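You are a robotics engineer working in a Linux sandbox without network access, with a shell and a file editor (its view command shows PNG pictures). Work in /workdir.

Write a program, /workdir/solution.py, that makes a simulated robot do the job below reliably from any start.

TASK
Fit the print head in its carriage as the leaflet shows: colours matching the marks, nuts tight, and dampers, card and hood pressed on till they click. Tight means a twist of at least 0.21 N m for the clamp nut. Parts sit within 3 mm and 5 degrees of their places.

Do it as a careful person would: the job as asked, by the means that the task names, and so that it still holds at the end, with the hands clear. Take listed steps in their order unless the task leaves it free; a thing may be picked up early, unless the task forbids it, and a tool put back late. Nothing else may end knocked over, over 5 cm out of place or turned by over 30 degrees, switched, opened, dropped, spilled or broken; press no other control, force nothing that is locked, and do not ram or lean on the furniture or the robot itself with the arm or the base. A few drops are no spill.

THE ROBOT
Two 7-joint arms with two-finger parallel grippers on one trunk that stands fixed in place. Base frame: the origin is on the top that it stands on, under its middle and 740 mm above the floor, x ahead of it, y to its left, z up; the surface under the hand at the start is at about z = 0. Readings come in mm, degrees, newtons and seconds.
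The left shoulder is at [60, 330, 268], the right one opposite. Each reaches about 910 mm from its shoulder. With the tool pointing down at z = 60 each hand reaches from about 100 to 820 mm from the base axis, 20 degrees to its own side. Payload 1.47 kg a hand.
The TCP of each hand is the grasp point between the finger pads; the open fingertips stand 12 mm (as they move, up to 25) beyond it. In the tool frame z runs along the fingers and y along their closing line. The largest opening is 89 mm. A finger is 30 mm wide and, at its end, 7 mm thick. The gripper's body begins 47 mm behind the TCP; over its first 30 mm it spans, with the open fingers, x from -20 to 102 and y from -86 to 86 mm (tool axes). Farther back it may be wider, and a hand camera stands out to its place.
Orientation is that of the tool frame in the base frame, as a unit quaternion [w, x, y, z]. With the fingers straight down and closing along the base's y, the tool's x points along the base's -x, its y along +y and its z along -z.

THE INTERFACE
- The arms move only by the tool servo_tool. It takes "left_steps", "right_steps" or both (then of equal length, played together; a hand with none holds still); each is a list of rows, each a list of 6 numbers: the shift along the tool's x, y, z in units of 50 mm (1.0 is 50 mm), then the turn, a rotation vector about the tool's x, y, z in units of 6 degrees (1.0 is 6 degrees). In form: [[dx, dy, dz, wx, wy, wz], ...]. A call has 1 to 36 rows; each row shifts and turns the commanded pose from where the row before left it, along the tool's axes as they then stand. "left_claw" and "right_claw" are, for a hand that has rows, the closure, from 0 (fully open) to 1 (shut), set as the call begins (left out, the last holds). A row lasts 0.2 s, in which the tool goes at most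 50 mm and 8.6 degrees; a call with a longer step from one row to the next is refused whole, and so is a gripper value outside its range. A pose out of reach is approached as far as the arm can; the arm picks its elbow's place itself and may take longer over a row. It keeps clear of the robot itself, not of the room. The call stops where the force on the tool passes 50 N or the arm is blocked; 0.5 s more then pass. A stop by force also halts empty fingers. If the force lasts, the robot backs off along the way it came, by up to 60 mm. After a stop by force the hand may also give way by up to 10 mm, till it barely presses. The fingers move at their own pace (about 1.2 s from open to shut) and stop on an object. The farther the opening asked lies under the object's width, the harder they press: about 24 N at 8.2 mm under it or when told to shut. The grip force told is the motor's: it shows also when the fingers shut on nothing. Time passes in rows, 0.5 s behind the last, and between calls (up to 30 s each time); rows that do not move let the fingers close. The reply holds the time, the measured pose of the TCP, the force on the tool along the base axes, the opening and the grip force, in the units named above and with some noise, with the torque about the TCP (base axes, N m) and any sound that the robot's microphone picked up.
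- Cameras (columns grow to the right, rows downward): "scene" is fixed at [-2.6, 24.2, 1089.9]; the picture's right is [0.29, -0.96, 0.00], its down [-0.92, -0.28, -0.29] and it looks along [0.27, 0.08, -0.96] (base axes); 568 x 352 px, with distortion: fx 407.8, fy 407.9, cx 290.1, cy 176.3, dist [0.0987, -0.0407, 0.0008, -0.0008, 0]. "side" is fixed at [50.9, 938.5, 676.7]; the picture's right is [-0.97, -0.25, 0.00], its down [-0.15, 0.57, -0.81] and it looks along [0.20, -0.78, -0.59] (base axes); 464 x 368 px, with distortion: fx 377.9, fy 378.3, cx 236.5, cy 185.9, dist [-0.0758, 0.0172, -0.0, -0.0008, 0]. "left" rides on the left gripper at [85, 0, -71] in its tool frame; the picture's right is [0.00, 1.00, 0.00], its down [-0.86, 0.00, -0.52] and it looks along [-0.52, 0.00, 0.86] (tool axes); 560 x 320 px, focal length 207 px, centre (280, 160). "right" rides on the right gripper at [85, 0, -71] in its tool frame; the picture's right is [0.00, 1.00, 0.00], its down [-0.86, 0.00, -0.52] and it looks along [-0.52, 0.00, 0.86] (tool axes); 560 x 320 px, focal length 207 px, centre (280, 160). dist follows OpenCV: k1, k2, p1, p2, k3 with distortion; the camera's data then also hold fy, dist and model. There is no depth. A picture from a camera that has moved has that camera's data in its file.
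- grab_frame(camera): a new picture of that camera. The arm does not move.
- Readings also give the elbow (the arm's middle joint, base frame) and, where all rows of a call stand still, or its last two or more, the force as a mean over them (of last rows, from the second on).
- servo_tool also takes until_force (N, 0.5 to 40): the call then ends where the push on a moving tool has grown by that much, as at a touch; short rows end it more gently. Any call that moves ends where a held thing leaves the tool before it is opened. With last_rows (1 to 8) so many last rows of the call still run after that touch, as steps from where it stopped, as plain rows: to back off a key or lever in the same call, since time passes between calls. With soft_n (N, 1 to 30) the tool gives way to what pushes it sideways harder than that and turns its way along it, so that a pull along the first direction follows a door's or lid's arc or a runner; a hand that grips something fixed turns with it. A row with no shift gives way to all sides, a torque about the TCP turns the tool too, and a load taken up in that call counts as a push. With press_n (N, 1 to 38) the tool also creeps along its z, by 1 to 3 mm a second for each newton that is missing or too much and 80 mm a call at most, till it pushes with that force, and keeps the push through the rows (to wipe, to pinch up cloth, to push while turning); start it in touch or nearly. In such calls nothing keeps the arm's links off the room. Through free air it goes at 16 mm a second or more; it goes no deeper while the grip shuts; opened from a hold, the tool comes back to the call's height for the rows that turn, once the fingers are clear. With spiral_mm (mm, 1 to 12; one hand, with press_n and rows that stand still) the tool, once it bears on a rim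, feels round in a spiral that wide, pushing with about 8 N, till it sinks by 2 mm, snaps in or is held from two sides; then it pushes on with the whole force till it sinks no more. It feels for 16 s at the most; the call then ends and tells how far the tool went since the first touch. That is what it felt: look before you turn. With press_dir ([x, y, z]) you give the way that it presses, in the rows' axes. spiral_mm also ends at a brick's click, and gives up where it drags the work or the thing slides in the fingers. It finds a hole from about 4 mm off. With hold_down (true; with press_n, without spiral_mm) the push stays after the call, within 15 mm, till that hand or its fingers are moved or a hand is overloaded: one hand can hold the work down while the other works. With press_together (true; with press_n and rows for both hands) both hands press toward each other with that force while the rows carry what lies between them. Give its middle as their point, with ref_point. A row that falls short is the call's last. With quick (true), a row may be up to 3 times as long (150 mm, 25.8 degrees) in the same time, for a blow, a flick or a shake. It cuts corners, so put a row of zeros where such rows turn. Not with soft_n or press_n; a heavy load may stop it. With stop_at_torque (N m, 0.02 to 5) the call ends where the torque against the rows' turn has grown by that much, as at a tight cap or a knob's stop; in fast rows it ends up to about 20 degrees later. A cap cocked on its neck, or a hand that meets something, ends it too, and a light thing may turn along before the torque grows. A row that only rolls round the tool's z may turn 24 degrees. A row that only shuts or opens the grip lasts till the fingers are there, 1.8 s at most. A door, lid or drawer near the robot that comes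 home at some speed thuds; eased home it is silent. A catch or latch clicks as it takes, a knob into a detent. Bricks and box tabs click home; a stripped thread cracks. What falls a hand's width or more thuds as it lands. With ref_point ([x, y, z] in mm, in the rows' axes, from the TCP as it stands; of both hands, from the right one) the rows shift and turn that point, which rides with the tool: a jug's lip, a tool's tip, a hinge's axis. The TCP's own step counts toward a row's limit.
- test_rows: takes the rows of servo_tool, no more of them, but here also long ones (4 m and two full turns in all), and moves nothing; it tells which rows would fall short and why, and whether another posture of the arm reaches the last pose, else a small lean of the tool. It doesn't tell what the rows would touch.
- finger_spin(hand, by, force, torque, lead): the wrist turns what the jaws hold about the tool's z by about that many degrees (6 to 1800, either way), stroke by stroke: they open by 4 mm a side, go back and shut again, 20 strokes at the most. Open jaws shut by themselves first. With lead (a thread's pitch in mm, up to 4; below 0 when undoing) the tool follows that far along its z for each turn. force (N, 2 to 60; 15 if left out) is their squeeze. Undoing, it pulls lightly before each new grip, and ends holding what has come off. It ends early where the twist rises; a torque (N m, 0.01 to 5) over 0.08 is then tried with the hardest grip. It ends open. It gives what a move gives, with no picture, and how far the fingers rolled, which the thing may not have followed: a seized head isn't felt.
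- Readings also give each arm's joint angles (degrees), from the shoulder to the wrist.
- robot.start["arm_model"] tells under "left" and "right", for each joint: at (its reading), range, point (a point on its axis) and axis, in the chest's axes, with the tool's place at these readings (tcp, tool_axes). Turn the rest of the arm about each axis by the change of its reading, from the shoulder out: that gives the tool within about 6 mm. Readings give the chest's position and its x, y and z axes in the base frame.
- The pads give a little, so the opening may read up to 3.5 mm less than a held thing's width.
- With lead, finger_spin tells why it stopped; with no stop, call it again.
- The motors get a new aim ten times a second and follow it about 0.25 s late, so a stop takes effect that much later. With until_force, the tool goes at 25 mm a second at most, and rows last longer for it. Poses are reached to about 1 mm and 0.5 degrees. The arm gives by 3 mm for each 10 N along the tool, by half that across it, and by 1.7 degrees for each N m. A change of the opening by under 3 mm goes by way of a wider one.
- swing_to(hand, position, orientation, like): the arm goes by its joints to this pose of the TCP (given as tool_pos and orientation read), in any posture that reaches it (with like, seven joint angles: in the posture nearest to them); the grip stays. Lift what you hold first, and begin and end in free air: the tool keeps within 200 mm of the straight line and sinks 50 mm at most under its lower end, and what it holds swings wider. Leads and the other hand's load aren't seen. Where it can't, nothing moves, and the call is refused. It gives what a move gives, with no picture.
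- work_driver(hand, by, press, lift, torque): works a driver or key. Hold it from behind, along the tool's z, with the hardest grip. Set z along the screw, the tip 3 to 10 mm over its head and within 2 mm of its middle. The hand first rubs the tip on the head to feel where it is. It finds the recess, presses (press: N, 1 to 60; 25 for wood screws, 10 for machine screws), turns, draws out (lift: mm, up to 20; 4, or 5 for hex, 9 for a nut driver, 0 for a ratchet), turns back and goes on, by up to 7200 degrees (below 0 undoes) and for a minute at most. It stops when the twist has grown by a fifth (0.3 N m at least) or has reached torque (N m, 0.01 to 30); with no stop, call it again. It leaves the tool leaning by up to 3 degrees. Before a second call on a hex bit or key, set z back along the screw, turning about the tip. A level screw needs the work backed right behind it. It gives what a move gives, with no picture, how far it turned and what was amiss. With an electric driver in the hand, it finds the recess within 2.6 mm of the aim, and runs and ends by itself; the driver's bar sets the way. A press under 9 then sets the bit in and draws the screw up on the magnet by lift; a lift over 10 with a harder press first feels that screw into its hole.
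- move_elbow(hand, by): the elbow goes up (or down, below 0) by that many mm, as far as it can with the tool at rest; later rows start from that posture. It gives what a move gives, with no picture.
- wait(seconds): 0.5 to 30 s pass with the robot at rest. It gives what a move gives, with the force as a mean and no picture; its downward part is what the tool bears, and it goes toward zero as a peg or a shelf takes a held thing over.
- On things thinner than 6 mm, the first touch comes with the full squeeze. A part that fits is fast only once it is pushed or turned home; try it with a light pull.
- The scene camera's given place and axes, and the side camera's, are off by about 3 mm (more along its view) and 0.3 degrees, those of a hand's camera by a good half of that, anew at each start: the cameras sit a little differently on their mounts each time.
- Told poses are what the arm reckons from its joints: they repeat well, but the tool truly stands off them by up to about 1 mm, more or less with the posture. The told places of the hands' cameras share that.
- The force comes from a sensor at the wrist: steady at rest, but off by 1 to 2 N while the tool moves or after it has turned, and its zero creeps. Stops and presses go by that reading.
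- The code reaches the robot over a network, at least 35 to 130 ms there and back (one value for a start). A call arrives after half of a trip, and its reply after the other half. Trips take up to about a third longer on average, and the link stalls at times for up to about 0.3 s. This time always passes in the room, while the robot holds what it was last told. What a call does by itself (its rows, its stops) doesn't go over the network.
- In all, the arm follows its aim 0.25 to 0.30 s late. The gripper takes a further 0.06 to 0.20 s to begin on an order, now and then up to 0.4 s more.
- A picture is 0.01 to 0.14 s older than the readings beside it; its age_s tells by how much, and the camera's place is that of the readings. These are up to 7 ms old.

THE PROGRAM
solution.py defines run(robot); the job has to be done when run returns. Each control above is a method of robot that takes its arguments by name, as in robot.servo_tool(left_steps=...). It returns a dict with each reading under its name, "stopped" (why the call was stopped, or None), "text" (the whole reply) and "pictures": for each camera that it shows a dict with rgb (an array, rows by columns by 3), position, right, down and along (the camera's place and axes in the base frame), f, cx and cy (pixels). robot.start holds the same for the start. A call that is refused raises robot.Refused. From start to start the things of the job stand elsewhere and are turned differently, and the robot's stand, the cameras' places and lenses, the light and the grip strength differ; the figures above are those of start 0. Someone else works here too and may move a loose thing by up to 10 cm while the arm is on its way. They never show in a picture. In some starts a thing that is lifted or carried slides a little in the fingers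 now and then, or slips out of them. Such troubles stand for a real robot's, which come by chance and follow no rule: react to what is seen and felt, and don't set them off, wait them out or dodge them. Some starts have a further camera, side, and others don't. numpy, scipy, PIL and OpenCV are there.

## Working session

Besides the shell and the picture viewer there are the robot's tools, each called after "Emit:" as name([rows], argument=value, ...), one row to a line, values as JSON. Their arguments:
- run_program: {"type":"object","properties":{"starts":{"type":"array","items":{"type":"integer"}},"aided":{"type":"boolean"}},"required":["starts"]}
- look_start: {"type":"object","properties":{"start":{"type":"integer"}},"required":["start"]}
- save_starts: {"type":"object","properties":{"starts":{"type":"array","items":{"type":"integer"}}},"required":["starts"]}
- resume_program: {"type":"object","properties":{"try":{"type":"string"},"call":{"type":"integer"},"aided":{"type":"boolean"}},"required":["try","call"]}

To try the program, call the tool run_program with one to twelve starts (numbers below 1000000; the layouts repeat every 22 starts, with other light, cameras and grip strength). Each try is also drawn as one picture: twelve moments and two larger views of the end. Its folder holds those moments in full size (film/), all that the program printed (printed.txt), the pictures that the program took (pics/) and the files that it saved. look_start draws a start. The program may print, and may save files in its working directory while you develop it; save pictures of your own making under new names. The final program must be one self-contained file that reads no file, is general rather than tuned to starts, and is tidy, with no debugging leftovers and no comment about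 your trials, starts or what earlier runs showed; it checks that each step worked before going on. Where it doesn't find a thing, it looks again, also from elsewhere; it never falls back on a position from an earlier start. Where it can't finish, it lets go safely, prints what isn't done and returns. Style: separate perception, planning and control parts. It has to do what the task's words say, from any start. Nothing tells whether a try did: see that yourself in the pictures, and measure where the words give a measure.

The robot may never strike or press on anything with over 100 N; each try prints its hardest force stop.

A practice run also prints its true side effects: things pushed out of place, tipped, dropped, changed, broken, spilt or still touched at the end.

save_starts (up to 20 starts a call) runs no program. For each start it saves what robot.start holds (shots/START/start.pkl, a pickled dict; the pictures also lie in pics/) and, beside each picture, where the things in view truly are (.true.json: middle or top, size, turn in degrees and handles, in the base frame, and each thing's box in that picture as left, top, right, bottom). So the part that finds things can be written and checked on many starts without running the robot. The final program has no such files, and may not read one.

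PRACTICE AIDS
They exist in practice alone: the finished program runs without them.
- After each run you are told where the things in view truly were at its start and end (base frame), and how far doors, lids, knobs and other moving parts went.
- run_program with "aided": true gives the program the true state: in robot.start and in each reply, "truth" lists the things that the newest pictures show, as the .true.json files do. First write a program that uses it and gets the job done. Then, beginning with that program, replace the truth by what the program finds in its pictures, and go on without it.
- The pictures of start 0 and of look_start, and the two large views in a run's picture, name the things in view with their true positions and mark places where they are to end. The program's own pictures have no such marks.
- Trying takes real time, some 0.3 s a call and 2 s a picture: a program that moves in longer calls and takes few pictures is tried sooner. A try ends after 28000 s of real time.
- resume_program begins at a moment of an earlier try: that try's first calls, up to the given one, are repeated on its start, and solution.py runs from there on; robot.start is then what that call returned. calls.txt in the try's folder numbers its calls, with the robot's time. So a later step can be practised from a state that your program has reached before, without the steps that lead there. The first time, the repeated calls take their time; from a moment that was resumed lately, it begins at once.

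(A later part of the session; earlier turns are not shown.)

```bash
cd /workdir && cat src/30_space.py src/32_plan.py
```

```text
# ======================================================================================
# Planning
# ======================================================================================

DOWN = turn(Y * 180)
FAR = 40.0
# Gaps to keep on the way: to the bench, to the things on it, to all that is large, to the wall, to the arm itself.
TRAVEL_GAPS = np.array([50.0, 14, 16, 10, 15])
WORK_GAPS = np.array([-np.inf, -np.inf, 6, 0, 8])


class Boxes:
    """Bodies as a heap of blocks and rods, for telling gaps."""

    def __init__(self, bodies):
        self.centres = np.vstack([apply(pose, shape.centres) for shape, pose in bodies])
        self.axes = np.array([pose[:3, :3] for shape, pose in bodies for _ in shape.solids])
        self.halves = np.vstack([shape.halves for shape, _ in bodies])
        self.radial = np.vstack([shape.radial for shape, _ in bodies])
        self.extents = self._reach(np.s_[:], np.eye(3)[None])
        self.lowest = (self.centres - self.extents)[:, 2].min()

    def _reach(self, index, directions):
        parts, radial = np.abs(directions @ self.axes[index]) * self.halves[index, None], self.radial[index, None]
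        return (parts * (1 - radial)).sum(2) + np.sqrt((parts * parts * radial).sum(2))

    def gap(self, other, most=FAR):
        """The gap between the two heaps is at least this; below zero they may overlap."""
        apart = (np.abs(self.centres[:, None] - other.centres) - self.extents[:, None] - other.extents).max(2)
        mine, theirs = np.nonzero(apart < most)
        if not len(mine):
            return most
        between = (self.centres[mine] - other.centres[theirs])[:, None]
        a, b = self.axes[mine].transpose(0, 2, 1), other.axes[theirs].transpose(0, 2, 1)
        faces = np.concatenate([a, b], axis=1)
        spokes = between - faces * (faces * between).sum(2, keepdims=True)
        edges = np.cross(a[:, :, None], b[:, None]).reshape(-1, 9, 3)
        directions = unit(np.concatenate([faces, spokes, edges], axis=1) + 1e-9)
        gaps = np.abs((directions * between).sum(2)) - self._reach(mine, directions) - other._reach(theirs, directions)
        return min(most, np.maximum(gaps.max(1), apart[mine, theirs]).min())


def effort(posture, other):
    """About the seconds that a swing between two postures takes, beyond its start."""
    return np.abs(np.subtract(posture, other)).max(-1) / 50


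class Space:
    """The room that one arm has to move in."""

    def __init__(self, linkage, things, large, wall):
        self.linkage, self.blinds = linkage, [*things, *large]
        self.things, self.large, self.wall = Boxes(things), Boxes(large), Boxes([wall])

    def gaps(self, posture, opening, load=None):
        """The gaps as in TRAVEL_GAPS. The load's pose is in the tool frame."""
        bodies = self.linkage.bodies(posture, opening)
        if load:
            bodies.append(Body(load.shape, bodies[-1].pose @ load.pose))
        arm = Boxes(bodies[2:])
        return np.array([arm.lowest, arm.gap(self.things), arm.gap(self.large), arm.gap(self.wall),
                         Boxes(bodies[6:]).gap(Boxes(bodies[:4]))])

    def hand_gap(self, tool, opening):
        """The fingers' gap to the things; the rest of the hand has to keep farther off."""
        fingers, palm = (Boxes([body]) for body in hand_bodies(tool, opening))
        return min(fingers.gap(self.things, 12), palm.gap(self.things, 16) - 4, palm.lowest - 5,
                   fingers.gap(self.large, 16) - 4, palm.gap(self.large, 20) - 8)

    def posture_for(self, tool, opening, near=None, load=None):
        """A free posture for this tool pose, like `near` if that is given, and its cost."""
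        postures, costs = self.linkage.postures(tool)
        unlike = np.zeros(len(costs)) if near is None else 10 * effort(postures, near)
        for index in np.argsort(costs + unlike)[:9:3]:
            gaps = self.gaps(postures[index], opening, load)
            if (gaps >= WORK_GAPS).all():
                return postures[index], costs[index] + (FAR - gaps[2:].min()) / 10
        return None, np.inf

    def in_sight(self, eye, point, radius):
        rays = unit(point + radius * 0.5 * np.array([X, -X, Y, -Y]) - eye)
        return all(shape.cast(apply(inverse(pose), eye), rays @ pose[:3, :3])[0].min() > norm(point - eye) - 2 * radius
                   for shape, pose in self.blinds)

    @staticmethod
    def _steps(start, end):
        count = max(3, int(np.abs(end - start) @ [10, 10, 8, 9, 4, 5, 2] / 22))
        return start + np.outer(np.arange(count + 1) / count, end - start)

    def passable(self, start, end, opening, load, needed):
        steps = self._steps(start, end)
        coarse_first = sorted(range(1, len(steps) - 1), key=lambda k: -(k & -k))
        return all((self.gaps(steps[k], opening, load) >= needed).all() for k in coarse_first)

    def _detours(self, ends, opening, load):
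        """Postures to pass through: each end raised, and the arm drawn up at the ends and between them."""
        headings, postures = [self.linkage.heading(end) for end in ends], []
        for end, heading in zip(ends, headings):
            postures += [self.posture_for(shift(z=rise) @ self.linkage.tool(end), opening, end, load)[0]
                         for rise in (35, 80, 170)]
            postures += [self.linkage.drawn_up(each, fold, end[6]) for each in (heading, np.mean(headings))
                         for fold in FOLDS]
            postures.append(np.r_[self.linkage.drawn_up(heading, FOLDS[0], 0)[:4], end[4:]])
        return [p for p in postures if p is not None and (self.gaps(p, opening, load) >= TRAVEL_GAPS).all()]

    def _explore(self, ends, opening, load, needed):
        """Grows random ways from both ends till two meet, and gives the postures on them."""
        random, trees = np.random.default_rng(0), [[[end]] for end in ends]
        headings = [self.linkage.heading(end) for end in ends]
        for _ in range(500):
            near = trees[0][random.integers(len(trees[0]))][-1]
            far = self.linkage.drawn_up(random.uniform(min(headings) - 40, max(headings) + 40), random.choice(FOLDS),
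                                        random.uniform(-170, 170))
            aim = near + (far - near) * random.choice([0, 0.5, 1]) + random.normal(0, 20, 7)
            aim = np.clip(aim, self.linkage.limits[0] + 5, self.linkage.limits[1] - 5)
            for tree in trees:
                way = min(tree, key=lambda way: norm(way[-1] - aim))
                steps = self._steps(way[-1], aim)
                free = len(list(itertools.takewhile(lambda p: (self.gaps(p, opening, load) >= needed).all(), steps[1:])))
                aim = steps[free]
                tree.append(way + [aim] if free else way)
            if free == len(steps) - 1:
                return trees[0][-1][1:] + trees[1][-1][1:-1]
            trees.reverse()
        return []

    def route(self, start, end, opening, load=None):
        """Postures from start to end with free swings between them, or None."""
        ends = [start, end]
        needed = [np.minimum(TRAVEL_GAPS, self.gaps(posture, opening, load)) - 3 for posture in ends]
        least = np.minimum(*needed)
        if self.passable(start, end, opening, load, least):
            return [end]
        nodes = self._detours(ends, opening, load)
        way = self._shortest(ends + nodes, needed + [TRAVEL_GAPS - 3] * len(nodes), opening, load)
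        if way is None:
            nodes += self._explore(ends, opening, load, least)
            way = self._shortest(ends + nodes, [least] * (len(nodes) + 2), opening, load)
        return way

    def _shortest(self, nodes, needed, opening, load):
        """The quickest free way from the first of these postures to the second; a load is kept low."""
        tolls = [1 + place_of(self.linkage.tool(node))[2] / (60 if load else 400) for node in nodes]
        queue, reached = [(0, 0, [0])], set()
        while queue:
            _, spent, way = heapq.heappop(queue)
            here = way[-1]
            if here in reached or len(way) > 1 and not self.passable(
                    nodes[way[-2]], nodes[here], opening, load, np.minimum(needed[way[-2]], needed[here])):
                continue
            if here == 1:
                return [nodes[index] for index in way[1:]]
            reached.add(here)
            for there in set(range(len(nodes))) - reached:
                cost = spent + effort(nodes[here], nodes[there]) + (tolls[there] if there > 1 else 0)
                heapq.heappush(queue, (cost + effort(nodes[there], nodes[1]), cost, way + [there]))
        return None


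Grasp = namedtuple("Grasp", "pose width cost")
Visit = namedtuple("Visit", "tool opening above posture cost")
Setup = namedtuple("Setup", "arm parking space cost")
Taker = namedtuple("Taker", "setup grasps visit")
Plan = namedtuple("Plan", "cost name arm parking grasp pick put target")

LIFT = 56.0
ASIDES = (0, 5, -5, 14, -14, 32, -32, 50, -50)

# The faces by which each kind of part may be held: the axis to close along, and the box between the faces.
HOLDS = {
    "head": [(1, (-66, -22, 0), (66, 22, 24))],
    "frame": [(1, (-66, -28, 0), (66, 28, 7.5)), (1, (74, -14, 0), (99, 14, 7.5)), (1, (-99, -14, 0), (-74, 14, 7.5))],
    "nut": [(1, (-6, -14, 4), (6, 14, 20))], "hood": [(1, (-60, -24.5, 0), (60, 24.5, 38))],
    "card": [(1, (-25, -6, 26), (25, 6, 46)), (0, (-25, -6, 0), (25, 6, 46))],
    **{ink: [(axis, (-7, -15, 0), (7, 15, 36)) for axis in (1, 0)] for ink in INKS},
}


@functools.lru_cache(maxsize=None)
def grasps_of(kind):
    """Tool poses in the part's frame, from all round, with a cost for how poorly they hold."""
    grasps = []
    for (axis, low, high), side, pitch in itertools.product(HOLDS[kind], (-1, 1), range(0, 360, 15)):
        size, closing = np.subtract(high, low), side * np.eye(3)[axis]
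        frame = shift(*np.add(low, high) / 2)
        frame[:3, :3] = np.column_stack([np.cross(closing, -Z), closing, -Z]) @ turn(Y * pitch)[:3, :3]
        ticks = [[0] if k == axis else (np.arange(24) / 24 - 23 / 48) * size[k] for k in range(3)]
        across, _, along = (np.array(list(itertools.product(*ticks))) @ frame[:3, :3]).T
        half = np.abs(frame[:3, :3].T) @ size / 2
        for depth, aside in itertools.product(np.arange(min(2 * half[2] - 1.2, 28), 5, -3), ASIDES):
            under_pad = (np.abs(across - aside) < 15) & (along < depth - half[2])
            area = under_pad.mean() * size.prod() / size[axis]
            centred = kind == "nut" and pitch == 0 or frame[0, 3] != 0
            if area > 90 and abs(aside) < (1 if centred else half[0]):
                pose = frame @ shift(aside, 0, depth - half[2] - fingertip(size[axis]))
                grasps.append(Grasp(pose, size[axis], 600 / area + abs(aside + frame[0, 3]) / 12))
    return grasps


def lean_of(tools):
    return np.degrees(np.arccos(np.clip(-tools[..., 2, 2], -1, 1)))


def clear_of_bench(tools, widths):
    x, y, z, height = tools[:, 2].T
    return (lean_of(tools) < 63) & (height + z * fingertip(widths) - 15 * np.abs(x) - (widths / 2 + 11) * np.abs(y) > 1)


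class Planner:
    """Chooses arms, grasps and postures from what is known of the scene."""

    def __init__(self, scene, arms):
        self.scene, self.arms = scene, arms
        self.failures = []

    def other(self, arm):
        return next(each for each in self.arms if each is not arm)

    def space(self, arm, without=None, other_posture=None):
        other = self.other(arm)
        standing = other.linkage.bodies(other.posture if other_posture is None else other_posture, other.opening)
        guards = [Body(FOOT_GUARD, shift(*each.linkage.shoulder)) for each in self.arms]
        return Space(arm.linkage, [POLE[0], *self.scene.bodies(without, "leaflet")],
                     [*POLE, *standing, *guards, *filter(None, [self.scene.things.get("leaflet")])], self.scene.wall)

    def parkings(self, arm, places):
        """A few postures that keep this arm out of the other's way to these places, the best first."""
        foot, lanes = self.other(arm).linkage.shoulder[:2], []
        for place in [*places, np.mean(places, axis=0)]:
            way = place[:2] - foot
            lane = Shape([block(norm(way) + 130, 260, 0, 750, "any", x=norm(way) / 2 + 65)])
            lanes.append(Boxes([Body(lane, flat_pose(*foot, math.degrees(math.atan2(way[1], way[0]))))]))
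        space, (x, y, _) = self.space(arm), places[-1] - arm.linkage.shoulder
        heading = math.degrees(math.atan2(y, x))
        postures = [arm.linkage.drawn_up(each, fold, arm.posture[6]) for each in range(-160, 161, 20) for fold in FOLDS[1:3]]

        def worth(posture):
            body = Boxes(arm.linkage.bodies(posture, arm.opening)[2:])
            gaps = [body.gap(lane, 160) for lane in lanes]
            cramped = np.maximum(TRAVEL_GAPS - space.gaps(posture, arm.opening), 0).sum()
            trouble = effort(posture, arm.posture) + self._doubt(arm, arm.linkage.tool(posture))
            return (np.mean(gaps) + min(gaps)) / 2 - 12 * trouble - 50 * cramped

        def open_to(posture):
            start = arm.linkage.drawn_up(heading, posture[[1, 3]], posture[6])
            return space.passable(start, posture, arm.opening, None, np.minimum(space.gaps(start, arm.opening), 0) - 3)

        postures.sort(key=worth, reverse=True)
        chosen = []
        for posture in postures[:16]:
            if len(chosen) < 3 and all(abs(posture[0] - each[0]) > 35 for each in chosen) and open_to(posture):
                chosen.append(posture)
        return chosen or postures[:1]

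    def looks(self, arm, point, distance, count, radius=25):
        """Postures from which the arm's camera sees a point from different sides."""
        space, options, chosen = self.space(arm), [], []
        leans = [(0, 0, 0), (0, 20, 0), (0, -25, 0), (25, 0, 0), (-25, 0, 0)]
        for yaw, lean, stretch in itertools.product(range(0, 360, 30), leans, (1, 1.3, 1.7)):
            tool = shift(*point) @ turn(Z * yaw) @ DOWN @ turn(lean) @ shift(*-CAMERA_PLACE - CAMERA_AIM * distance * stretch)
            postures, costs = arm.linkage.postures(tool)
            if len(costs) and costs[0] < 3:
                options.append((costs[0] + norm(lean) / 7 + 9 * stretch + self._doubt(arm, tool), postures[0], tool))
        posture = arm.posture
        while options and len(chosen) < count:
            options.sort(key=lambda option: -option[0] - effort(option[1], posture))
            _, candidate, tool = options.pop()
            eye = apply(tool, CAMERA_PLACE)
            if (space.gaps(candidate, WIDEST) >= TRAVEL_GAPS + 4).all() and space.in_sight(eye, point, radius):
                chosen.append(candidate)
                posture = candidate
                options = [o for o in options if angle_between(apply(o[2], CAMERA_PLACE) - point, eye - point) > 38]
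        return chosen

    def _doubt(self, arm, tool):
        """A cost for tool poses like those that have failed."""
        return sum(6.0 for failed_arm, pose in self.failures if failed_arm is arm
                   and norm(place_of(pose) - place_of(tool)) < 25 and norm(turn_of(inverse(pose) @ tool)) < 12)

    def _visit(self, arm, space, tool, width, way_out, spares):
        """How the hand gets to this tool pose and opens there by one of the spares, or None."""
        gaps = [min(space.hand_gap(tool, width + spare), spare / 2) for spare in spares]
        gap, opening = max(gaps), width + spares[int(np.argmax(gaps))]
        above = shift(*way_out) @ tool
        if gap < -1.5 or min(space.hand_gap(shift(*way_out / 2) @ tool, opening), space.hand_gap(above, opening) - 8) < -1.5:
            return None
        posture, cost = space.posture_for(tool, opening)
        over = None if posture is None else space.posture_for(above, opening, posture)[0]
        if over is None or effort(over, posture) > 0.8:
            return None
        return Visit(tool, opening, above, over, cost + max(5 - gap, 0) ** 2 / 4 + self._doubt(arm, tool))

    def _setups(self, name, busy):
        """Each arm with the room that it has once the other has made way; a change of arms costs more."""
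        places, setups = [middle_of(self.scene.things[each]) for each in (name, "carriage")], []
        for arm in self.arms:
            for rank, parking in enumerate(self.parkings(self.other(arm), places)):
                setups.append(Setup(arm, parking, self.space(arm, name, parking), 1.5 * rank + 3 * (arm is not busy)))
        return sorted(setups, key=lambda setup: setup.cost)

    def _takers(self, name, pose, setups):
        """For each setup in reach: the grasps of a part at this pose, the best first, and their visits on demand."""
        turns = symmetries_of(name)[:6] if kind_of(name) == "nut" else [np.eye(4)]
        grasps = [grasp._replace(pose=each @ grasp.pose) for each in turns for grasp in grasps_of(kind_of(name))]
        poses, widths, costs = (np.array(column) for column in zip(*grasps))
        costs = np.where(clear_of_bench(pose @ poses, widths), costs + lean_of(pose @ poses) / 15, np.inf)
        order = np.argsort(costs)[:np.isfinite(costs).sum()]

        @functools.cache
        def pick(arm, space, index):
            tool = pose @ poses[order[index]]
            return self._visit(arm, space, tool, widths[order[index]], -60 * tool[:3, 2], (16, 8))

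        return [Taker(setup, Grasp(poses[order], widths[order], costs[order]), functools.partial(pick, setup.arm, setup.space))
                for setup in setups if norm(place_of(pose) - setup.arm.linkage.shoulder) < 950]

    def _best_plan(self, name, takers, targets, seating, bound):
        """The cheapest way to take a part to one of these poses; for seating, the tool points straight down there."""
        best = None
        for ((arm, parking, space, toll), grasps, visit), target in itertools.product(takers, targets):
            tools = target @ grasps.pose
            costs = toll + grasps.cost + lean_of(tools) / 15
            costs[~clear_of_bench(tools, grasps.width) | seating & (lean_of(tools) > 2)] = np.inf
            for index in np.argsort(costs):
                if costs[index] >= bound:
                    break
                pick, grasp = visit(index), Grasp(*(column[index] for column in grasps))
                if pick and costs[index] + pick.cost < bound:
                    put = self._visit(arm, space, tools[index], grasp.width, Z * LIFT, (12, 7))
                    cost = put and costs[index] + pick.cost + put.cost + 0.3 * effort(pick.posture, put.posture)
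                    if put and seating and kind_of(name) == "nut":
                        cost += max(abs(put.posture[6]) - 80, 0) / 15
                    if put and cost < bound:
                        best, bound = Plan(cost, name, arm, parking, grasp, pick, put, target), cost
        return best

    def _fitting(self, name, takers, bound):
        """A plan that takes a part straight to its seat, or None."""
        targets = [self.scene.seat(name) @ symmetry for symmetry in symmetries_of(name)]
        return self._best_plan(name, takers, targets, True, bound)

    def _clearings(self, name, arm):
        """Free places on the bench in easy reach of this arm, the best first."""
        body, others = self.scene.things[name], Boxes([*self.scene.bodies(name), *POLE])
        radius = norm(body.shape.high - body.shape.low) / 2
        disc, options = Shape([rod(2 * radius, 0, 120, "any")]), []
        for place in self.scene.bench_grid(radius + 90, 30).reshape(-1, 3):
            reaches = [norm((place - each.linkage.shoulder)[:2]) for each in (arm, self.other(arm))]
            if 260 < reaches[0] < 620 and reaches[1] > 220:
                gap = Boxes([Body(disc, shift(*place))]).gap(others, 70)
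                if gap > 8:
                    options.append((norm(place - middle_of(body)) / 200 + abs(reaches[0] - 430) / 150 - gap / 20, place))
        places = []
        for _, place in sorted(options, key=lambda option: option[0]):
            if all(norm(place - chosen) > 80 for chosen in places):
                places.append(place)
        return places[:3]

    def _settings(self, name, takers, lies):
        """Plans that set a part down in the open in one of these ways, the best first."""
        plans, clearings = [], {arm: self._clearings(name, arm) for arm in self.arms}
        for taker, lie, yaw in itertools.product(takers, lies, range(0, 360, 45)):
            for rank, place in enumerate(clearings[taker.setup.arm]):
                target = flat_pose(*place[:2], yaw) @ resting(SHAPES[kind_of(name)], lie)
                if not any(lie) or angle_between(target[:3, 2], (taker.setup.arm.linkage.shoulder - place) * (1, 1, 0)) < 35:
                    plan = self._best_plan(name, [taker], [target], False, min([p.cost for p in plans] + [40]) + 1.5)
                    plans += [plan._replace(cost=plan.cost + rank / 2)] if plan else []
        return sorted(plans, key=lambda plan: plan.cost)

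    def _standing(self, name, setups, takers):
        """A plan that sets a part down upright where it can be fitted from, or None."""
        return next((plan for plan in self._settings(name, takers, UPRIGHT)[:8]
                     if self._fitting(name, self._takers(name, plan.target, setups), 30)), None)

    def next_move(self, name, busy):
        """The plan that brings a part nearest to its seat, or None.

        That is to the seat itself; else upright into the open; else onto its side with its top toward the arm,
        from where it can be stood up; else a neighbour out of its way.
        """
        for each in [name, *self.scene.neighbours(name, 45)]:
            pose, setups = self.scene.things[each].pose, self._setups(each, busy)
            takers = self._takers(each, pose, setups)
            direct = each == name and self._fitting(each, takers, 40)
            if direct and (direct.cost < 18 or self.scene.on_seat(name)):
                return direct
            plan = self._standing(each, setups, takers)
            if direct and not (plan and plan.cost < direct.cost):
                return direct
            if plan is None and tilt_of(pose) > 30:
                plan = next(iter(self._settings(each, takers, ON_SIDE + ON_OTHER_SIDE + ON_END + ON_OTHER_END)), None)
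            if plan:
                return plan
        return None
```

```bash
cd /workdir && cat src/40_control.py src/42_hand.py src/50_job.py
```

```text
# ======================================================================================
# Control
# ======================================================================================

TOUCH, BUMP = 5.0, 15.0


class Mishap(Exception):
    """Something did not go as planned; the step may be tried again."""


class Rig:
    """The link to the robot, with its newest readings."""

    def __init__(self, robot):
        self.robot, self.readings, self.cameras = robot, dict(robot.start), list(robot.start["pictures"])
        self.arms, self.clicks = [Arm(self, name) for name in ("left", "right")], 0

    def call(self, control, **arguments):
        try:
            reply = getattr(self.robot, control)(**arguments)
        except self.robot.Refused as refusal:
            raise Mishap(f"{control} was refused: {refusal}") from None
        self.readings.update(reply)
        self.clicks += any(sound in str(reply.get("heard")) for sound in ("click", "snap"))
        return reply

    def picture(self, camera):
        """A new picture. A hand's camera is placed by its tool, once that has come to rest."""
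        place = {}
        for arm in self.arms:
            if arm.name == camera:
                self.call("wait", seconds=0.5)
                place["position"] = apply(arm.tool, CAMERA_PLACE)
        return {**self.call("grab_frame", camera=camera)["pictures"][camera], **place}

    def bodies(self):
        return [*POLE, *(body for arm in self.arms for body in arm.linkage.bodies(arm.posture, arm.opening))]


class Arm:
    """One arm's readings and plain moves. `aim` is the tool pose that it was last sent to."""

    def __init__(self, rig, name):
        self.rig, self.name = rig, name
        self.linkage = Linkage(rig.readings["arm_model"][name], rig.readings["chest position"])
        self.aim = self.tool

    def reading(self, what):
        return np.array(self.rig.readings[f"{self.name}_{what}"], float)

    @property
    def tool(self):
        pose = shift(*self.reading("tool_pos"))
        pose[:3, :3] = Rotation.from_quat(np.roll(self.reading("orientation"), -1)).as_matrix()
        return pose

    @property
    def posture(self):
        return self.reading("joint angles")

    @property
    def opening(self):
        return float(np.clip(self.reading("opening"), 0, WIDEST))

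    def _rows_to(self, target, step):
        way, rotation = place_of(target) - place_of(self.aim), turn_of(inverse(self.aim) @ target)
        count = min(36, max(1, math.ceil(norm(way) / step), math.ceil(norm(rotation) / 3)))
        poses = [shift(*way * k / count) @ self.aim @ turn(rotation * k / count) for k in range(count + 1)]
        changes = [inverse(before) @ after for before, after in itertools.pairwise(poses)]
        return {f"{self.name}_steps": [np.r_[place_of(change) / 50, turn_of(change) / 6].tolist() for change in changes]}

    def _still_row(self):
        return {f"{self.name}_steps": [[0.0] * 6]}

    def reaches(self, target):
        return "fall short" not in self.rig.call("test_rows", **self._rows_to(target, 20))["text"]

    def glide(self, target, force=TOUCH, step=5.0):
        """Goes straight to a tool pose, by so many mm a row, or till it meets this force."""
        reply = self.rig.call("servo_tool", **self._rows_to(target, step), until_force=force)
        way, rest = unit(place_of(target) - place_of(self.aim) + 1e-9), place_of(target) - place_of(self.tool)
        if not reply["stopped"] and norm(rest) < 5:
            self.aim = target
        elif "row's line" in reply["text"] and norm(turn_of(inverse(self.aim) @ target)) < 0.5:
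            self.aim = shift(*-way * (way @ rest)) @ target
        else:
            self.aim = self.tool
        return reply

    def feel_round(self, radius):
        """Presses lightly straight down and feels round in a spiral for the way in."""
        self.rig.call("servo_tool", **self._still_row(), press_n=8, spiral_mm=radius, press_dir=(-self.aim[2, :3]).tolist())
        self.aim = self.tool

    def open_to(self, opening):
        closure = float(np.clip(1 - opening / WIDEST, 0, 1))
        self.rig.call("servo_tool", **self._still_row(), **{f"{self.name}_claw": closure})

    def swing(self, posture, halvings=3):
        """Goes by the joints to a posture, in parts where the tool would stray far from the straight line."""
        start, target = self.posture, self.linkage.tool(posture)
        stray = place_of(self.linkage.tool((start + posture) / 2)) - (place_of(self.tool) + place_of(target)) / 2
        if not halvings or norm(stray) < 120 and stray[2] > -30:
            try:
                reply = self.rig.call(
                    "swing_to", hand=self.name, position=place_of(target).tolist(), like=posture.tolist(),
                    orientation=np.roll(Rotation.from_matrix(target[:3, :3]).as_quat(), 1).tolist())
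            except Mishap:
                if not halvings:
                    raise
            else:
                self.aim = self.tool if reply["stopped"] else target
                if reply["stopped"]:
                    raise Mishap(f"a swing was stopped: {reply['stopped']}")
                return
        self.swing((start + posture) / 2, halvings - 1)
        self.swing(posture, halvings - 1)

    def spin(self, **arguments):
        reply = self.rig.call("finger_spin", hand=self.name, **arguments)
        self.aim = self.tool
        return reply


class Pilot:
    """Takes the arms about. One works at a time, while the other keeps out of its way."""

    def __init__(self, rig, planner):
        self.arms, self.planner, self.busy = rig.arms, planner, None

    def travel(self, arm, posture, name=None, load=None):
        """Goes to a posture, with the named part as a load whose pose is in the tool frame."""
        way = self.planner.space(arm, name).route(arm.posture, posture, arm.opening, load)
        try:
            if way is None:
                raise Mishap("there is no free way")
            for stop in way:
                arm.swing(stop)
        except Mishap:
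            self.planner.failures.append((arm, arm.linkage.tool(posture)))
            raise

    def park(self, arm, posture):
        if effort(posture, arm.posture) > 0.05:
            self.travel(arm, posture)

    def make_way(self, arm, places):
        self.park(arm, self.planner.parkings(arm, places)[0])

    def arms_for(self, place):
        """The arms, the one that is handier for this place first."""
        def awkwardness(arm):
            reach = norm((place - arm.linkage.shoulder)[:2])
            return max(230 - reach, (reach - 520) / 2, 0) + (0 if arm is self.busy else 25)

        return sorted(self.arms, key=awkwardness)


NUT_TORQUE, THREAD_PITCH = 0.3, 1.0
CLICK_FORCES = (12, 20, 30)
GIVE = 0.8  # The arm gives by less than so many mm for each newton.


class Carry:
    """Carries out one plan: takes a part, and fits it or sets it down. `held` is its pose in the tool frame."""

    def __init__(self, plan, pilot, eyes):
        self.plan, self.arm, self.name = plan, plan.arm, plan.name
        self.pilot, self.eyes, self.scene = pilot, eyes, eyes.scene
        self.shape, self.origin = self.scene.things[self.name]
        self.held, self.clicks_before = None, self.arm.rig.clicks

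    def run(self):
        """Whatever happens, the hand ends empty and clear."""
        try:
            self.take()
            if self.scene.on_seat(self.name):
                self.finish()
            elif self.scene.misfit(self.name, self.plan.target)[0] < 1:
                self.bring(self.plan.put)
                self.insert()
                self.finish()
            else:
                self.bring(self.plan.put)
                self.set_down(self.plan.target, self.plan.put)
        except Mishap:
            self.put_back()
            raise

    @property
    def body(self):
        return Body(self.shape, self.arm.tool @ self.held)

    @property
    def height(self):
        """How far the held part is above its seat."""
        return self.scene.misfit(self.name, self.body.pose)[1]

    def holding(self):
        return abs(self.arm.opening - self.plan.grasp.width) < 4

    def move(self, tool, force=TOUCH, step=5.0):
        """Glides with the part in hand, and gives the reply."""
        reply = self.arm.glide(tool, force, step)
        if not self.holding():
            raise Mishap(f"the {self.name} has left the fingers")
        return reply

    def take(self):
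        arm, pick = self.arm, self.plan.pick
        self.pilot.park(self.pilot.planner.other(arm), self.plan.parking)
        self.pilot.busy = arm
        arm.open_to(pick.opening)
        self.pilot.travel(arm, pick.posture)
        body = self.eyes.follow(self.name, self.eyes.view(arm.name))
        try:
            if body is None:
                raise Mishap(f"the {self.name} is not where it was")
            self.close_on(shift(*place_of(body.pose) - place_of(self.origin)) @ pick.tool)
        except Mishap:
            self.pilot.planner.failures.append((arm, pick.tool))
            arm.open_to(pick.opening)
            arm.glide(pick.above, BUMP)
            raise
        held = inverse(arm.tool) @ body.pose
        middle = apply(held, self.shape.middle)
        self.held = shift(y=-middle[1]) @ about(middle, turn_onto(held[:3, :3] @ self.plan.grasp.pose[:3, 1], Y)) @ held
        view = self.eyes.view(arm.name)
        self.held = inverse(arm.tool) @ self.eyes.just_gripped(self.name, view, self.body, arm.tool).pose

    def close_on(self, tool):
        if not self.arm.reaches(tool):
            raise Mishap(f"the {self.name} is out of reach that way")
        self.arm.glide(tool)
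        if norm(place_of(self.arm.tool) - place_of(tool)) > 3:
            raise Mishap(f"the fingers met something on the way to the {self.name}")
        self.arm.open_to(0)
        if not self.holding():
            raise Mishap(f"the fingers missed the {self.name}")

    def bring(self, visit, lift=LIFT):
        if self.move(shift(z=lift) @ self.arm.aim, BUMP)["stopped"]:
            raise Mishap(f"the {self.name} does not come free")
        self.pilot.travel(self.arm, visit.posture, self.name, Body(self.shape, self.held))

    def look(self):
        """A view from the hand; takes note if the part has slid in the fingers."""
        view = self.eyes.view(self.arm.name)
        if not self.holding():
            raise Mishap(f"the {self.name} has left the fingers")
        body = self.eyes.slid(self.name, view, self.body, self.arm.tool)
        if body:
            self.held = inverse(self.arm.tool) @ body.pose
        return view

    def let_go(self, opening):
        self.scene.things[self.name], self.held = self.body, None
        self.arm.open_to(opening)
        self.arm.glide(self.arm.aim @ shift(z=-60), BUMP)

    def set_down(self, target, visit):
        self.look()
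        tool = target @ inverse(self.held)
        if not self.move(shift(z=12) @ tool)["stopped"]:
            self.move(shift(z=-8) @ tool, step=2)
        self.let_go(visit.opening)

    def put_back(self):
        """Gets rid of a held part: where it came from, or else on whatever is under it."""
        if self.held is None:
            return
        try:
            if self.holding():
                self.bring(self.plan.pick, np.clip(place_of(self.plan.put.above - self.arm.tool)[2], 1, LIFT))
                self.set_down(self.origin, self.plan.pick)
        except Mishap:
            if self.holding():
                self.arm.glide(shift(z=-lowest_of(self.body) - 5) @ self.arm.aim)
                self.let_go(self.plan.put.opening)
        if self.held is not None:
            self.scene.lose(self.name, middle_of(self.body))
            self.arm.glide(shift(z=40) @ self.arm.aim, BUMP)

    def line_up(self, height):
        """Looks at the part and the carriage, goes to this height over the seat, and gives the tool's pose for the seat."""
        view = self.look()
        error = self.held @ self.plan.grasp.pose
        if norm(turn_of(error)) > 6 or kind_of(self.name) == "nut" and max(norm(self.held[:2, 3]), tilt_of(error)) > 2.5:
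            raise Mishap(f"the {self.name} is crooked in the fingers")
        carriage = self.eyes.carriage_in(view, self.name, self.body)
        seated = carriage @ inverse(self.scene.carriage) @ self.plan.target @ inverse(self.held)
        if self.move(shift(z=height) @ seated)["stopped"]:
            raise Mishap(f"something is in the way of the {self.name}")
        return seated

    def insert(self):
        """Lowers the part onto its seat; where it lands on a rim or pin, feels for the way in."""
        _, entry, catch = SEATS[self.name]
        self.line_up(entry + 10)
        for _ in range(3):
            seated = self.line_up(entry + 4)
            self.move(shift(z=-6) @ seated, step=2)
            if catch < self.height < entry + 3:
                self.arm.feel_round(4)
                self.move(shift(z=-self.height - 6) @ self.arm.aim, step=2)
            if self.height < catch:
                return
            self.move(shift(z=entry + 10 - self.height) @ self.arm.aim, BUMP)
        raise Mishap(f"the {self.name} does not go in")

    def tighten(self):
        """Screws the nut down till the wrist feels the full twist; tells whether that was at the thread's end."""
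        for _ in range(5):
            if "rose to the torque" in self.arm.spin(by=1800, force=20, torque=NUT_TORQUE, lead=THREAD_PITCH)["text"]:
                return self.height < 4
        return False

    def click_home(self):
        """Presses ever harder till the part has clicked; if no click is heard, tries it with a light pull."""
        for force in CLICK_FORCES:
            self.move(shift(z=-self.height - GIVE * force) @ self.arm.aim, force, 1.5)
            if self.arm.rig.clicks > self.clicks_before:
                return True
        return bool(self.move(shift(z=5) @ self.arm.aim, 2.5, 0.5)["stopped"])

    def finish(self):
        """Makes the part fast in its seat, lets go, and sees that it is there."""
        kind, scene = kind_of(self.name), self.scene
        only_laid_in = kind in ("head", "frame")
        fast = only_laid_in or (self.tighten() if kind == "nut" else self.click_home())
        self.let_go(self.plan.put.opening)
        if not fast:
            raise Mishap(f"the {self.name} is not fast")
        scene.things[self.name] = Body(self.shape, self.plan.target)
        seen = self.eyes.follow(self.name, self.eyes.view(self.arm.name))
        if only_laid_in and (seen is None or scene.misfit(self.name, seen.pose)[0] > 3):
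            raise Mishap(f"the {self.name} is not seen in its seat")
        scene.things[self.name] = seen if only_laid_in else scene.things[self.name]
        scene.fitted.add(self.name)


# ======================================================================================
# The job
# ======================================================================================

ATTEMPTS = 10


class Job:
    """Finds the things and has them fitted one after the other."""

    def __init__(self, robot):
        rig, self.scene = Rig(robot), Scene()
        self.eyes, self.planner = Eyes(rig, self.scene), Planner(self.scene, rig.arms)
        self.pilot = Pilot(rig, self.planner)

    def look(self, place, distance, count, arms=None, radius=25):
        """Views of a place from so many sides, by the first arm that can take them."""
        views, places = [], [place, *(middle_of(body) for name, body in self.scene.things.items() if name == "carriage")]
        for arm in arms or self.pilot.arms_for(place):
            self.pilot.make_way(self.planner.other(arm), places)
            self.pilot.busy = arm
            for posture in self.planner.looks(arm, place, distance, count - len(views), radius):
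                with contextlib.suppress(Mishap):
                    self.pilot.travel(arm, posture)
                    if arm.opening < WIDEST - 5:
                        arm.open_to(WIDEST)
                    views.append(self.eyes.view(arm.name))
            if len(views) == count:
                break
        return views

    def survey(self):
        """Finds the workplace, calibrates the cameras on the carriage, and finds the parts."""
        views = self.eyes.overview()
        if not self.eyes.find_workplace(views):
            raise Mishap("the carriage is not to be seen")
        middle = middle_of(self.scene.things["carriage"])
        for arm in self.pilot.arms_for(middle)[::-1]:
            close = self.look(middle, 250, 4, [arm], 60)
            if close:
                self.eyes.calibrate(close)
            self.pilot.make_way(arm, [middle])
            views += close + [self.eyes.view("scene")]
        for camera in self.eyes.fixed_cameras:
            self.eyes.calibrate([view for view in views if view.camera == camera])
        self.eyes.find_surroundings(views)
        self.eyes.find_missing(views)

    def search(self, name):
        """Looks for a thing that is not known: round its last place, then all over the bench."""
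        last = self.scene.last_places.get(name, place_of(self.scene.carriage)) * (1, 1, 0)
        grid = self.scene.bench_grid(230, 260).reshape(-1, 3)
        for place in [last, *sorted(grid, key=lambda place: norm(place - last))]:
            self.eyes.find_missing(self.look(place, 300, 2, radius=60) + [self.eyes.view("scene")])
            if name in self.scene.things:
                return
        self.eyes.phantoms.clear()
        raise Mishap(f"the {name} is not to be found")

    def locate(self, name):
        """Takes a close look at a thing, wherever it now is."""
        for _ in range(5):
            if name not in self.scene.things:
                self.search(name)
            place = middle_of(self.scene.things[name])
            if self.eyes.review(name, self.look(place, 200, 2)):
                return
            self.eyes.phantoms.append((kind_of(name), place))
        raise Mishap(f"the {name} is not where it seemed")

    def advance(self, name):
        """Brings a part one move nearer to being fitted."""
        self.locate(name)
        plan = self.planner.next_move(name, self.pilot.busy)
        if plan is None:
            raise Mishap(f"there is no way to take the {name}")
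        Carry(plan, self.pilot, self.eyes).run()

    def fit(self, name):
        for _ in range(ATTEMPTS):
            try:
                self.advance(name)
            except Mishap as mishap:
                print(f"Trying again: {mishap}.")
            if name in self.scene.fitted:
                return
        raise Mishap(f"the {name} could not be fitted")

    def withdraw(self):
        if self.pilot.busy and "carriage" in self.scene.things:
            with contextlib.suppress(Mishap):
                self.pilot.make_way(self.pilot.busy, [place_of(self.scene.carriage)])


def run(robot):
    job = Job(robot)
    try:
        job.survey()
        for name in SEATS:
            job.fit(name)
        print("All parts are fitted.")
    except Mishap as mishap:
        print(f"Stopped: {mishap}. Not fitted: {', '.join(name for name in SEATS if name not in job.scene.fitted)}.")
    job.withdraw()
```

```bash
cd /workdir && cat src/24_examine.py src/26_scene.py dev/t3.py dev/ed.py
```

```text
FREE, FLAT = (3, 3, 3, 8, 8, 8), (3, 3, 0, 0, 0, 6)


def judged(evidence, body, others, spreads, reaches=(5, 3, 2), axes=np.eye(4)):
    body, support = refine([each.view for each in evidence], body, others, spreads, reaches, axes)
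    return Finding(body, likeness(evidence, body), support)


def levelled(body):
    """The body with the face that is nearest to level set level, and on the bench if it nearly is."""
    up = max([side * axis for axis in body.pose[:3, :3].T for side in (-1, 1)], key=lambda axis: axis[2])
    body = Body(body.shape, about(middle_of(body), turn_onto(up, Z)) @ body.pose)
    return Body(body.shape, shift(z=-lowest_of(body) if lowest_of(body) < 2.5 else 0) @ body.pose)


def rolled_level(body):
    """A round body, rolled about its axis so that its x is level."""
    x, y = body.pose[2, :2]
    return Body(body.shape, body.pose @ turn(Z * math.degrees(math.atan2(-x, y))))


def displacement(body, other):
    """How far apart two poses of a body put any point of it."""
    return np.linalg.norm(apply(body.pose - other.pose, body.shape.points), axis=1).max()


def examine(evidence, kind, guess, others):
    """The pose of a thing near this guess from close views, however it lies or leans."""
    shape, width = SHAPES[kind], KINDS[kind].width
    findings = [judged(evidence, guess, others, FREE)]
    if merit_of(findings[0]) < CERTAIN or tilt_of(findings[0].body.pose) > 5:
        bodies = []
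        for lie in KINDS[kind].lies:
            rest = shift(z=max(lowest_of(guess), 0)) @ resting(shape, lie)
            pose = best_pose(evidence, shape, scattered(rest, middle_of(guess), width / 3, 400), (2, 2, 2, *[250 / width] * 3))
            bodies += [Body(shape, pose @ about(shape.middle, turn(half))) for half in (0 * X, 180 * X, 180 * Z)
                       if kind == "head" or not half[2]]
        bodies.sort(key=lambda body: -sum(each.rate_exactly(body) for each in evidence)[0])
        findings += [judged(evidence, body, others, FREE) for body in bodies[:4]]
    best = max(findings, key=lambda finding: merit_of(finding) + min(lowest_of(finding.body) + 2, 0) / 30)
    level = levelled(best.body)
    flat = judged(evidence, level, others, (3, 3, 2 * (lowest_of(level) > 1), 0, 0, 6), (3, 2))
    if displacement(level, best.body) < 3.5 or merit_of(flat) > merit_of(best) - 0.02:
        best = flat
    body = Body(shape, shift(z=max(-lowest_of(best.body), 0)) @ best.body.pose)
    return best._replace(body=rolled_level(body) if kind == "nut" else body)


class Eyes:
    """Takes pictures and keeps the scene up to date with them."""

    def __init__(self, rig, scene):
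        self.rig, self.scene = rig, scene
        self.mounts = {camera: np.eye(4) for camera in rig.cameras}
        self.fixed_cameras = [camera for camera in self.mounts if camera not in ("left", "right")]
        self.phantoms = []

    def view(self, camera):
        return View(self.rig.picture(camera), camera, self.mounts[camera], self.rig.bodies())

    def overview(self):
        return [self.view(camera) for camera in self.mounts]

    def _evidence(self, views, *without):
        return [Evidence(view, self.scene.bodies(*without)) for view in views]

    def _evidence_round(self, views, name, body, margin):
        """Evidence for a window round one thing, which is quicker."""
        room = Body(Shape([block(*(body.shape.high - body.shape.low)[:2] + 2 * margin, -margin,
                                 body.shape.high[2] + margin, "any")]), body.pose)
        return [Evidence(view, self.scene.bodies(name), view.window(room)) for view in views if view.window(room)]

    def find_workplace(self, views):
        """Finds the carriage, the leaflet and the bench's edges; tells whether it did."""
        evidence = self._evidence(views, *self.scene.things)
        carriage = find_anywhere(evidence, "carriage", grid_of(np.eye(4), (-100, 850), (-800, 800), 16), [])
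        if carriage is None or merit_of(carriage) < LIKELY:
            return False
        self.scene.things["carriage"] = carriage.body
        self.find_surroundings(views)
        return True

    def find_surroundings(self, views):
        evidence = self._evidence(views, "leaflet")
        self.scene.things["leaflet"] = find_leaflet(evidence, self.scene.carriage)
        for each in evidence:
            each.add(self.scene.things["leaflet"])
        self.scene.bench = find_bench(evidence, self.scene.carriage)

    def calibrate(self, views):
        """Learns from its views of the carriage how a camera sits; a hand's camera also places the carriage."""
        camera, carriage = views[0].camera, self.scene.things["carriage"]
        if camera in self.fixed_cameras:
            self.mounts[camera], _ = calibrate(views, carriage, np.zeros(6), (3, 3, 6, 0.3, 0.3, 0.3))
        else:
            carriage = find_at(self._evidence(views, "carriage"), "carriage", middle_of(carriage), []).body
            self.mounts[camera], self.scene.things["carriage"] = calibrate(
                views, carriage, (10, 10, 0, 0, 0, 5), (2, 2, 2, 0.25, 0.25, 0.25))

    def missing(self):
        names = [name for kind in KINDS for name in ([f"{kind} 1", f"{kind} 2"] if kind == "nut" else [kind])]
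        return [name for name in names if name not in self.scene.things]

    def _find(self, name, evidence):
        kind, places = kind_of(name), self.scene.ground(self.scene.bench_grid(25, 5.0))
        return find_anywhere(evidence, kind, places + Z * SHAPES[kind].middle[2], self.scene.bodies(name),
                             [place for each, place in self.phantoms if each == kind])

    def find_missing(self, views):
        evidence = self._evidence(views) if self.missing() else []
        for name in self.missing():
            finding = self._find(name, evidence)
            if finding and merit_of(finding) > LIKELY:
                self.scene.things[name] = finding.body
                for each in evidence:
                    each.add(finding.body)

    def examine(self, name, views):
        """Places a thing exactly from close views, or forgets it if it isn't there; tells which."""
        guess = self.scene.things[name]
        evidence = self._evidence_round(views, name, guess, 30)
        finding = evidence and examine(evidence, kind_of(name), guess, self.scene.bodies(name))
        if finding and merit_of(finding) > LIKELY + 0.05:
            self.scene.things[name] = finding.body
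        else:
            self.scene.lose(name, middle_of(guess))
        return name in self.scene.things

    def review(self, name, views):
        """Examines a thing and its loose neighbours, and follows up whatever else has left its place."""
        for each in set(self.scene.loose()) - {name}:
            body = self.scene.things[each]
            if likeness(self._evidence_round(views, each, body, 5), body) < -0.2:
                finding = self._find(each, self._evidence(views, each))
                if finding and merit_of(finding) > SURE - 0.1:
                    self.scene.things[each] = finding.body
        for each in self.scene.neighbours(name, 60):
            body = self.scene.things[each]
            if not self.examine(each, views) and likeness(self._evidence_round(views, each, body, 5), body) > -0.2:
                self.scene.things[each] = body
        found = self.examine(name, views)
        self.find_missing(views)
        return found

    def follow(self, name, view):
        """The thing as one close view shows it, if it is still where it was; else None."""
        body = self.scene.things[name]
        finding = judged(self._evidence_round([view], name, body, 10), body, self.scene.bodies(name), (2, 2, 0, 0, 0, 3))
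        return finding.body if merit_of(finding) > LIKELY + 0.05 else None

    def in_hand(self, name, view, held, tool, spreads, reaches):
        return judged(self._evidence_round([view], name, held, 20), held, self.scene.bodies(name), spreads, reaches, tool)

    def just_gripped(self, name, view, held, tool):
        """Where a part is between the fingers, before it is lifted."""
        finding = self.in_hand(name, view, held, tool, (1, 0.3, 0.02, 0.02, 0.02, 0.2), (4, 2))
        return finding.body if merit_of(finding) > LIKELY else held

    def slid(self, name, view, held, tool):
        """Where a held part is now if it has slid along the pads, else None. The simpler account is preferred."""
        steady = self.in_hand(name, view, held, tool, (0.1, 0.1, 0, 0, 0, 0), (2,))
        sunk, free = (self.in_hand(name, view, held, tool, spreads, (12, 8, 5, 3, 2))
                      for spreads in ((0, 0.1, 6, 0, 0, 0), (4, 0.1, 6, 0, 8, 0)))
        moved = free if merit_of(free) > merit_of(sunk) + 0.06 else sunk
        before, after = (view.project(apply(body.pose, body.shape.skin[0])) for body in (held, moved.body))
        plain = np.linalg.norm(after - before, axis=1).mean() > 1.3 and merit_of(moved) > merit_of(steady) + 0.07
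        return moved.body if plain else None

    def carriage_in(self, view, name, held):
        """The carriage's pose as this view shows it, which shares the errors of the hand's own pose."""
        others = [*self.scene.bodies(name, "carriage"), held]
        body, support = refine([view], self.scene.things["carriage"], others, (2, 2, 0.1, 0, 0, 0.3), (4, 3, 2))
        return body.pose if support > 0.25 else self.scene.carriage


class Scene:
    """What is known of the things on the bench."""

    def __init__(self):
        self.things, self.last_places, self.fitted, self.bench = {}, {}, set(), None

    def lose(self, name, place):
        """Forgets a thing that was last known to be here."""
        del self.things[name]
        self.last_places[name] = place

    def bodies(self, *without):
        return [body for name, body in self.things.items() if name not in without]

    @property
    def carriage(self):
        return self.things["carriage"].pose

    def seat(self, name):
        return self.carriage @ SEATS[name].pose

    @property
    def wall(self):
        """Everything behind the leaflet counts as wall."""
        if "leaflet" not in self.things:
            return Body(WALL, shift(z=-2000))
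        foot = apply(inverse(self.carriage), place_of(self.things["leaflet"].pose))
        return Body(WALL, self.carriage @ shift(y=foot[1] + 205))

    def loose(self):
        return [name for name in self.things if name in SEATS and name not in self.fitted]

    def neighbours(self, name, reach):
        """The loose parts within this gap of a thing, the nearest first."""
        around = Boxes([self.things[name]])
        gaps = {each: around.gap(Boxes([self.things[each]]), reach) for each in self.loose() if each != name}
        return sorted((each for each in gaps if gaps[each] < reach), key=gaps.get)

    def misfit(self, name, pose):
        """How far a part at this pose is beside its seat, above it, and turned from it."""
        offset = inverse(self.seat(name)) @ pose
        turned = min(norm(turn_of(offset @ symmetry)) for symmetry in symmetries_of(name))
        return norm(offset[:2, 3]), offset[2, 3], tilt_of(offset) if kind_of(name) == "nut" else turned

    def on_seat(self, name):
        """Whether a part has found its seat, though it may not be home yet."""
        beside, above, turned = self.misfit(name, self.things[name].pose)
        return beside < 2.5 and above < SEATS[name].catch + 1 and turned < 6

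    def bench_grid(self, margin, cell):
        xs, ys = (np.add(limits, (margin, -margin)) for limits in self.bench)
        return grid_of(self.carriage, xs, ys, 0, cell)

    def ground(self, places):
        """These places, raised onto whatever stands there."""
        eye, flat = Z * 1e5, places.reshape(-1, 3)
        depths = [shape.cast(apply(inverse(pose), eye), unit(flat - eye) @ pose[:3, :3])[0]
                  for shape, pose in self.bodies("leaflet", *self.loose())]
        heights = np.maximum(np.linalg.norm(flat - eye, axis=1) - np.min(depths, axis=0), 0)
        return places + heights.reshape(*places.shape[:-1], 1) * Z
exec(open('/workdir/dev/lib.py').read()); load_src('39')
class A: pass
def mock(k):
    s=start(k); T=truth_of(k); sc=Scene(); K=linkages(s); arms=[]
    for h in K: a=A(); a.name=h; a.linkage=K[h]; a.posture=np.array(s[h+'_joint angles']); a.opening=88; arms.append(a)
    ly=T['leaflet']['yaw']
    C=flat_pose(368,-170,-45) if ly>-60 else (flat_pose(290,170,-90) if k in(12,18) else flat_pose(340,220,-90)) if ly>-110 else flat_pose(326,128 if k==11 else 198,-135)
    sc.things['carriage']=Body(SHAPES['carriage'],C); sc.bench=((-630,630),(-380,420))
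    for n,t in T.items():
        if n=='leaflet': sc.things[n]=Body(LEAFLET_STAND,flat_pose(*t['centre'][:2],t['yaw'])@shift(y=-91)@turn(X*62)); continue
        sh=SHAPES[kind_of(n)]; lie=(0,0,0); yaw=t['yaw']
        if t['tilt']>45: lie=(0,90,0) if t['foot_top_z'][1]<27 else (90,0,0)
        elif n in INKS and t['size'][0]>t['size'][1]: yaw+=90
        sc.things[n]=Body(sh,flat_pose(*t['centre'][:2],yaw)@resting(sh,lie))
    return sc,arms
if __name__=='__main__':
  for k in map(int,sys.argv[1:]):
    sc,arms=mock(k); P=Planner(sc,arms); busy=min(arms,key=lambda a:norm(a.linkage.shoulder-place_of(sc.carriage))); out=str(k); t0=time.time()
    def go(a,q,load=None):
        global out
        S=P.space(a,load and n); r=S.route(a.posture,q,a.opening,load)
        if r is None: print("   X",k,n,a.name,a.posture.round(),S.gaps(a.posture,a.opening,load).round(),q.round(),S.gaps(q,a.opening,load).round(),P.other(a).posture[:2].round(),np.min([S.gaps(a.posture+(q-a.posture)*f,a.opening,load) for f in np.linspace(0,1,30)],0).round())
        a.posture=q
        out+='X' if r is None else '' if len(r)==1 else str(len(r))
    def way(a,n): go(P.other(a),P.parkings(P.other(a),[middle_of(sc.things[e]) for e in (n,'carriage')])[0])
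    for n in SEATS:
        for i in range(3):
            t=time.time(); p=P.next_move(n,busy); t=time.time()-t; d=p and p.name==n and sc.misfit(n,p.target)[0]<1
            if p is None: out+=f' {n}:FAIL'; break
            busy=a=p.arm; out+=f" {n[:2]}{'' if d else '>'}{a.name[0].upper()}{p.cost:.0f}"+(f'/{lean_of(p.pick.tool):.0f}/{lean_of(p.put.tool):.0f}' if not d else '')+('f' if abs(p.pick.posture[4])>80 else '')+(f'({t:.0f}s)' if t>3 else '')+':'
            way(a,n); a.opening=88; ls=P.looks(a,middle_of(sc.things[n]),200,2); out+='l'*(2-len(ls))
            for q in ls: go(a,q)
            go(P.other(a),p.parking); a.opening=p.pick.opening; go(a,p.pick.posture); a.opening=p.grasp.width; out+='.'; go(a,p.put.posture,Body(sc.things[n].shape,inverse(p.grasp.pose)))
            sc.things[p.name]=Body(sc.things[p.name].shape,p.target); d and sc.fitted.add(n)
            if d: break
    import re; print(re.sub(r' \w\w[LR][1-7]:[2.]*(?= |$)','',out),round(time.time()-t0),flush=True)
def sub(f,a,b):
    p='/workdir/src/'+[x for x in __import__('os').listdir('/workdir/src') if x.startswith(f)][0] if f[0].isdigit() else f
    s=open(p).read(); assert s.count(a)==1,(f,s.count(a),a[:60]); open(p,'w').write(s.replace(a,b))
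def span(f,a,z,b):
    """replace from the start of a up to (not including) z; z None = end"""
    p='/workdir/src/'+[x for x in __import__('os').listdir('/workdir/src') if x.startswith(f)][0] if f[0].isdigit() else f
    s=open(p).read(); assert s.count(a)==1,(f,s.count(a),a[:60]); i=s.index(a); j=len(s) if z is None else s.index(z,i+1); open(p,'w').write(s[:i]+b+s[j:])
```

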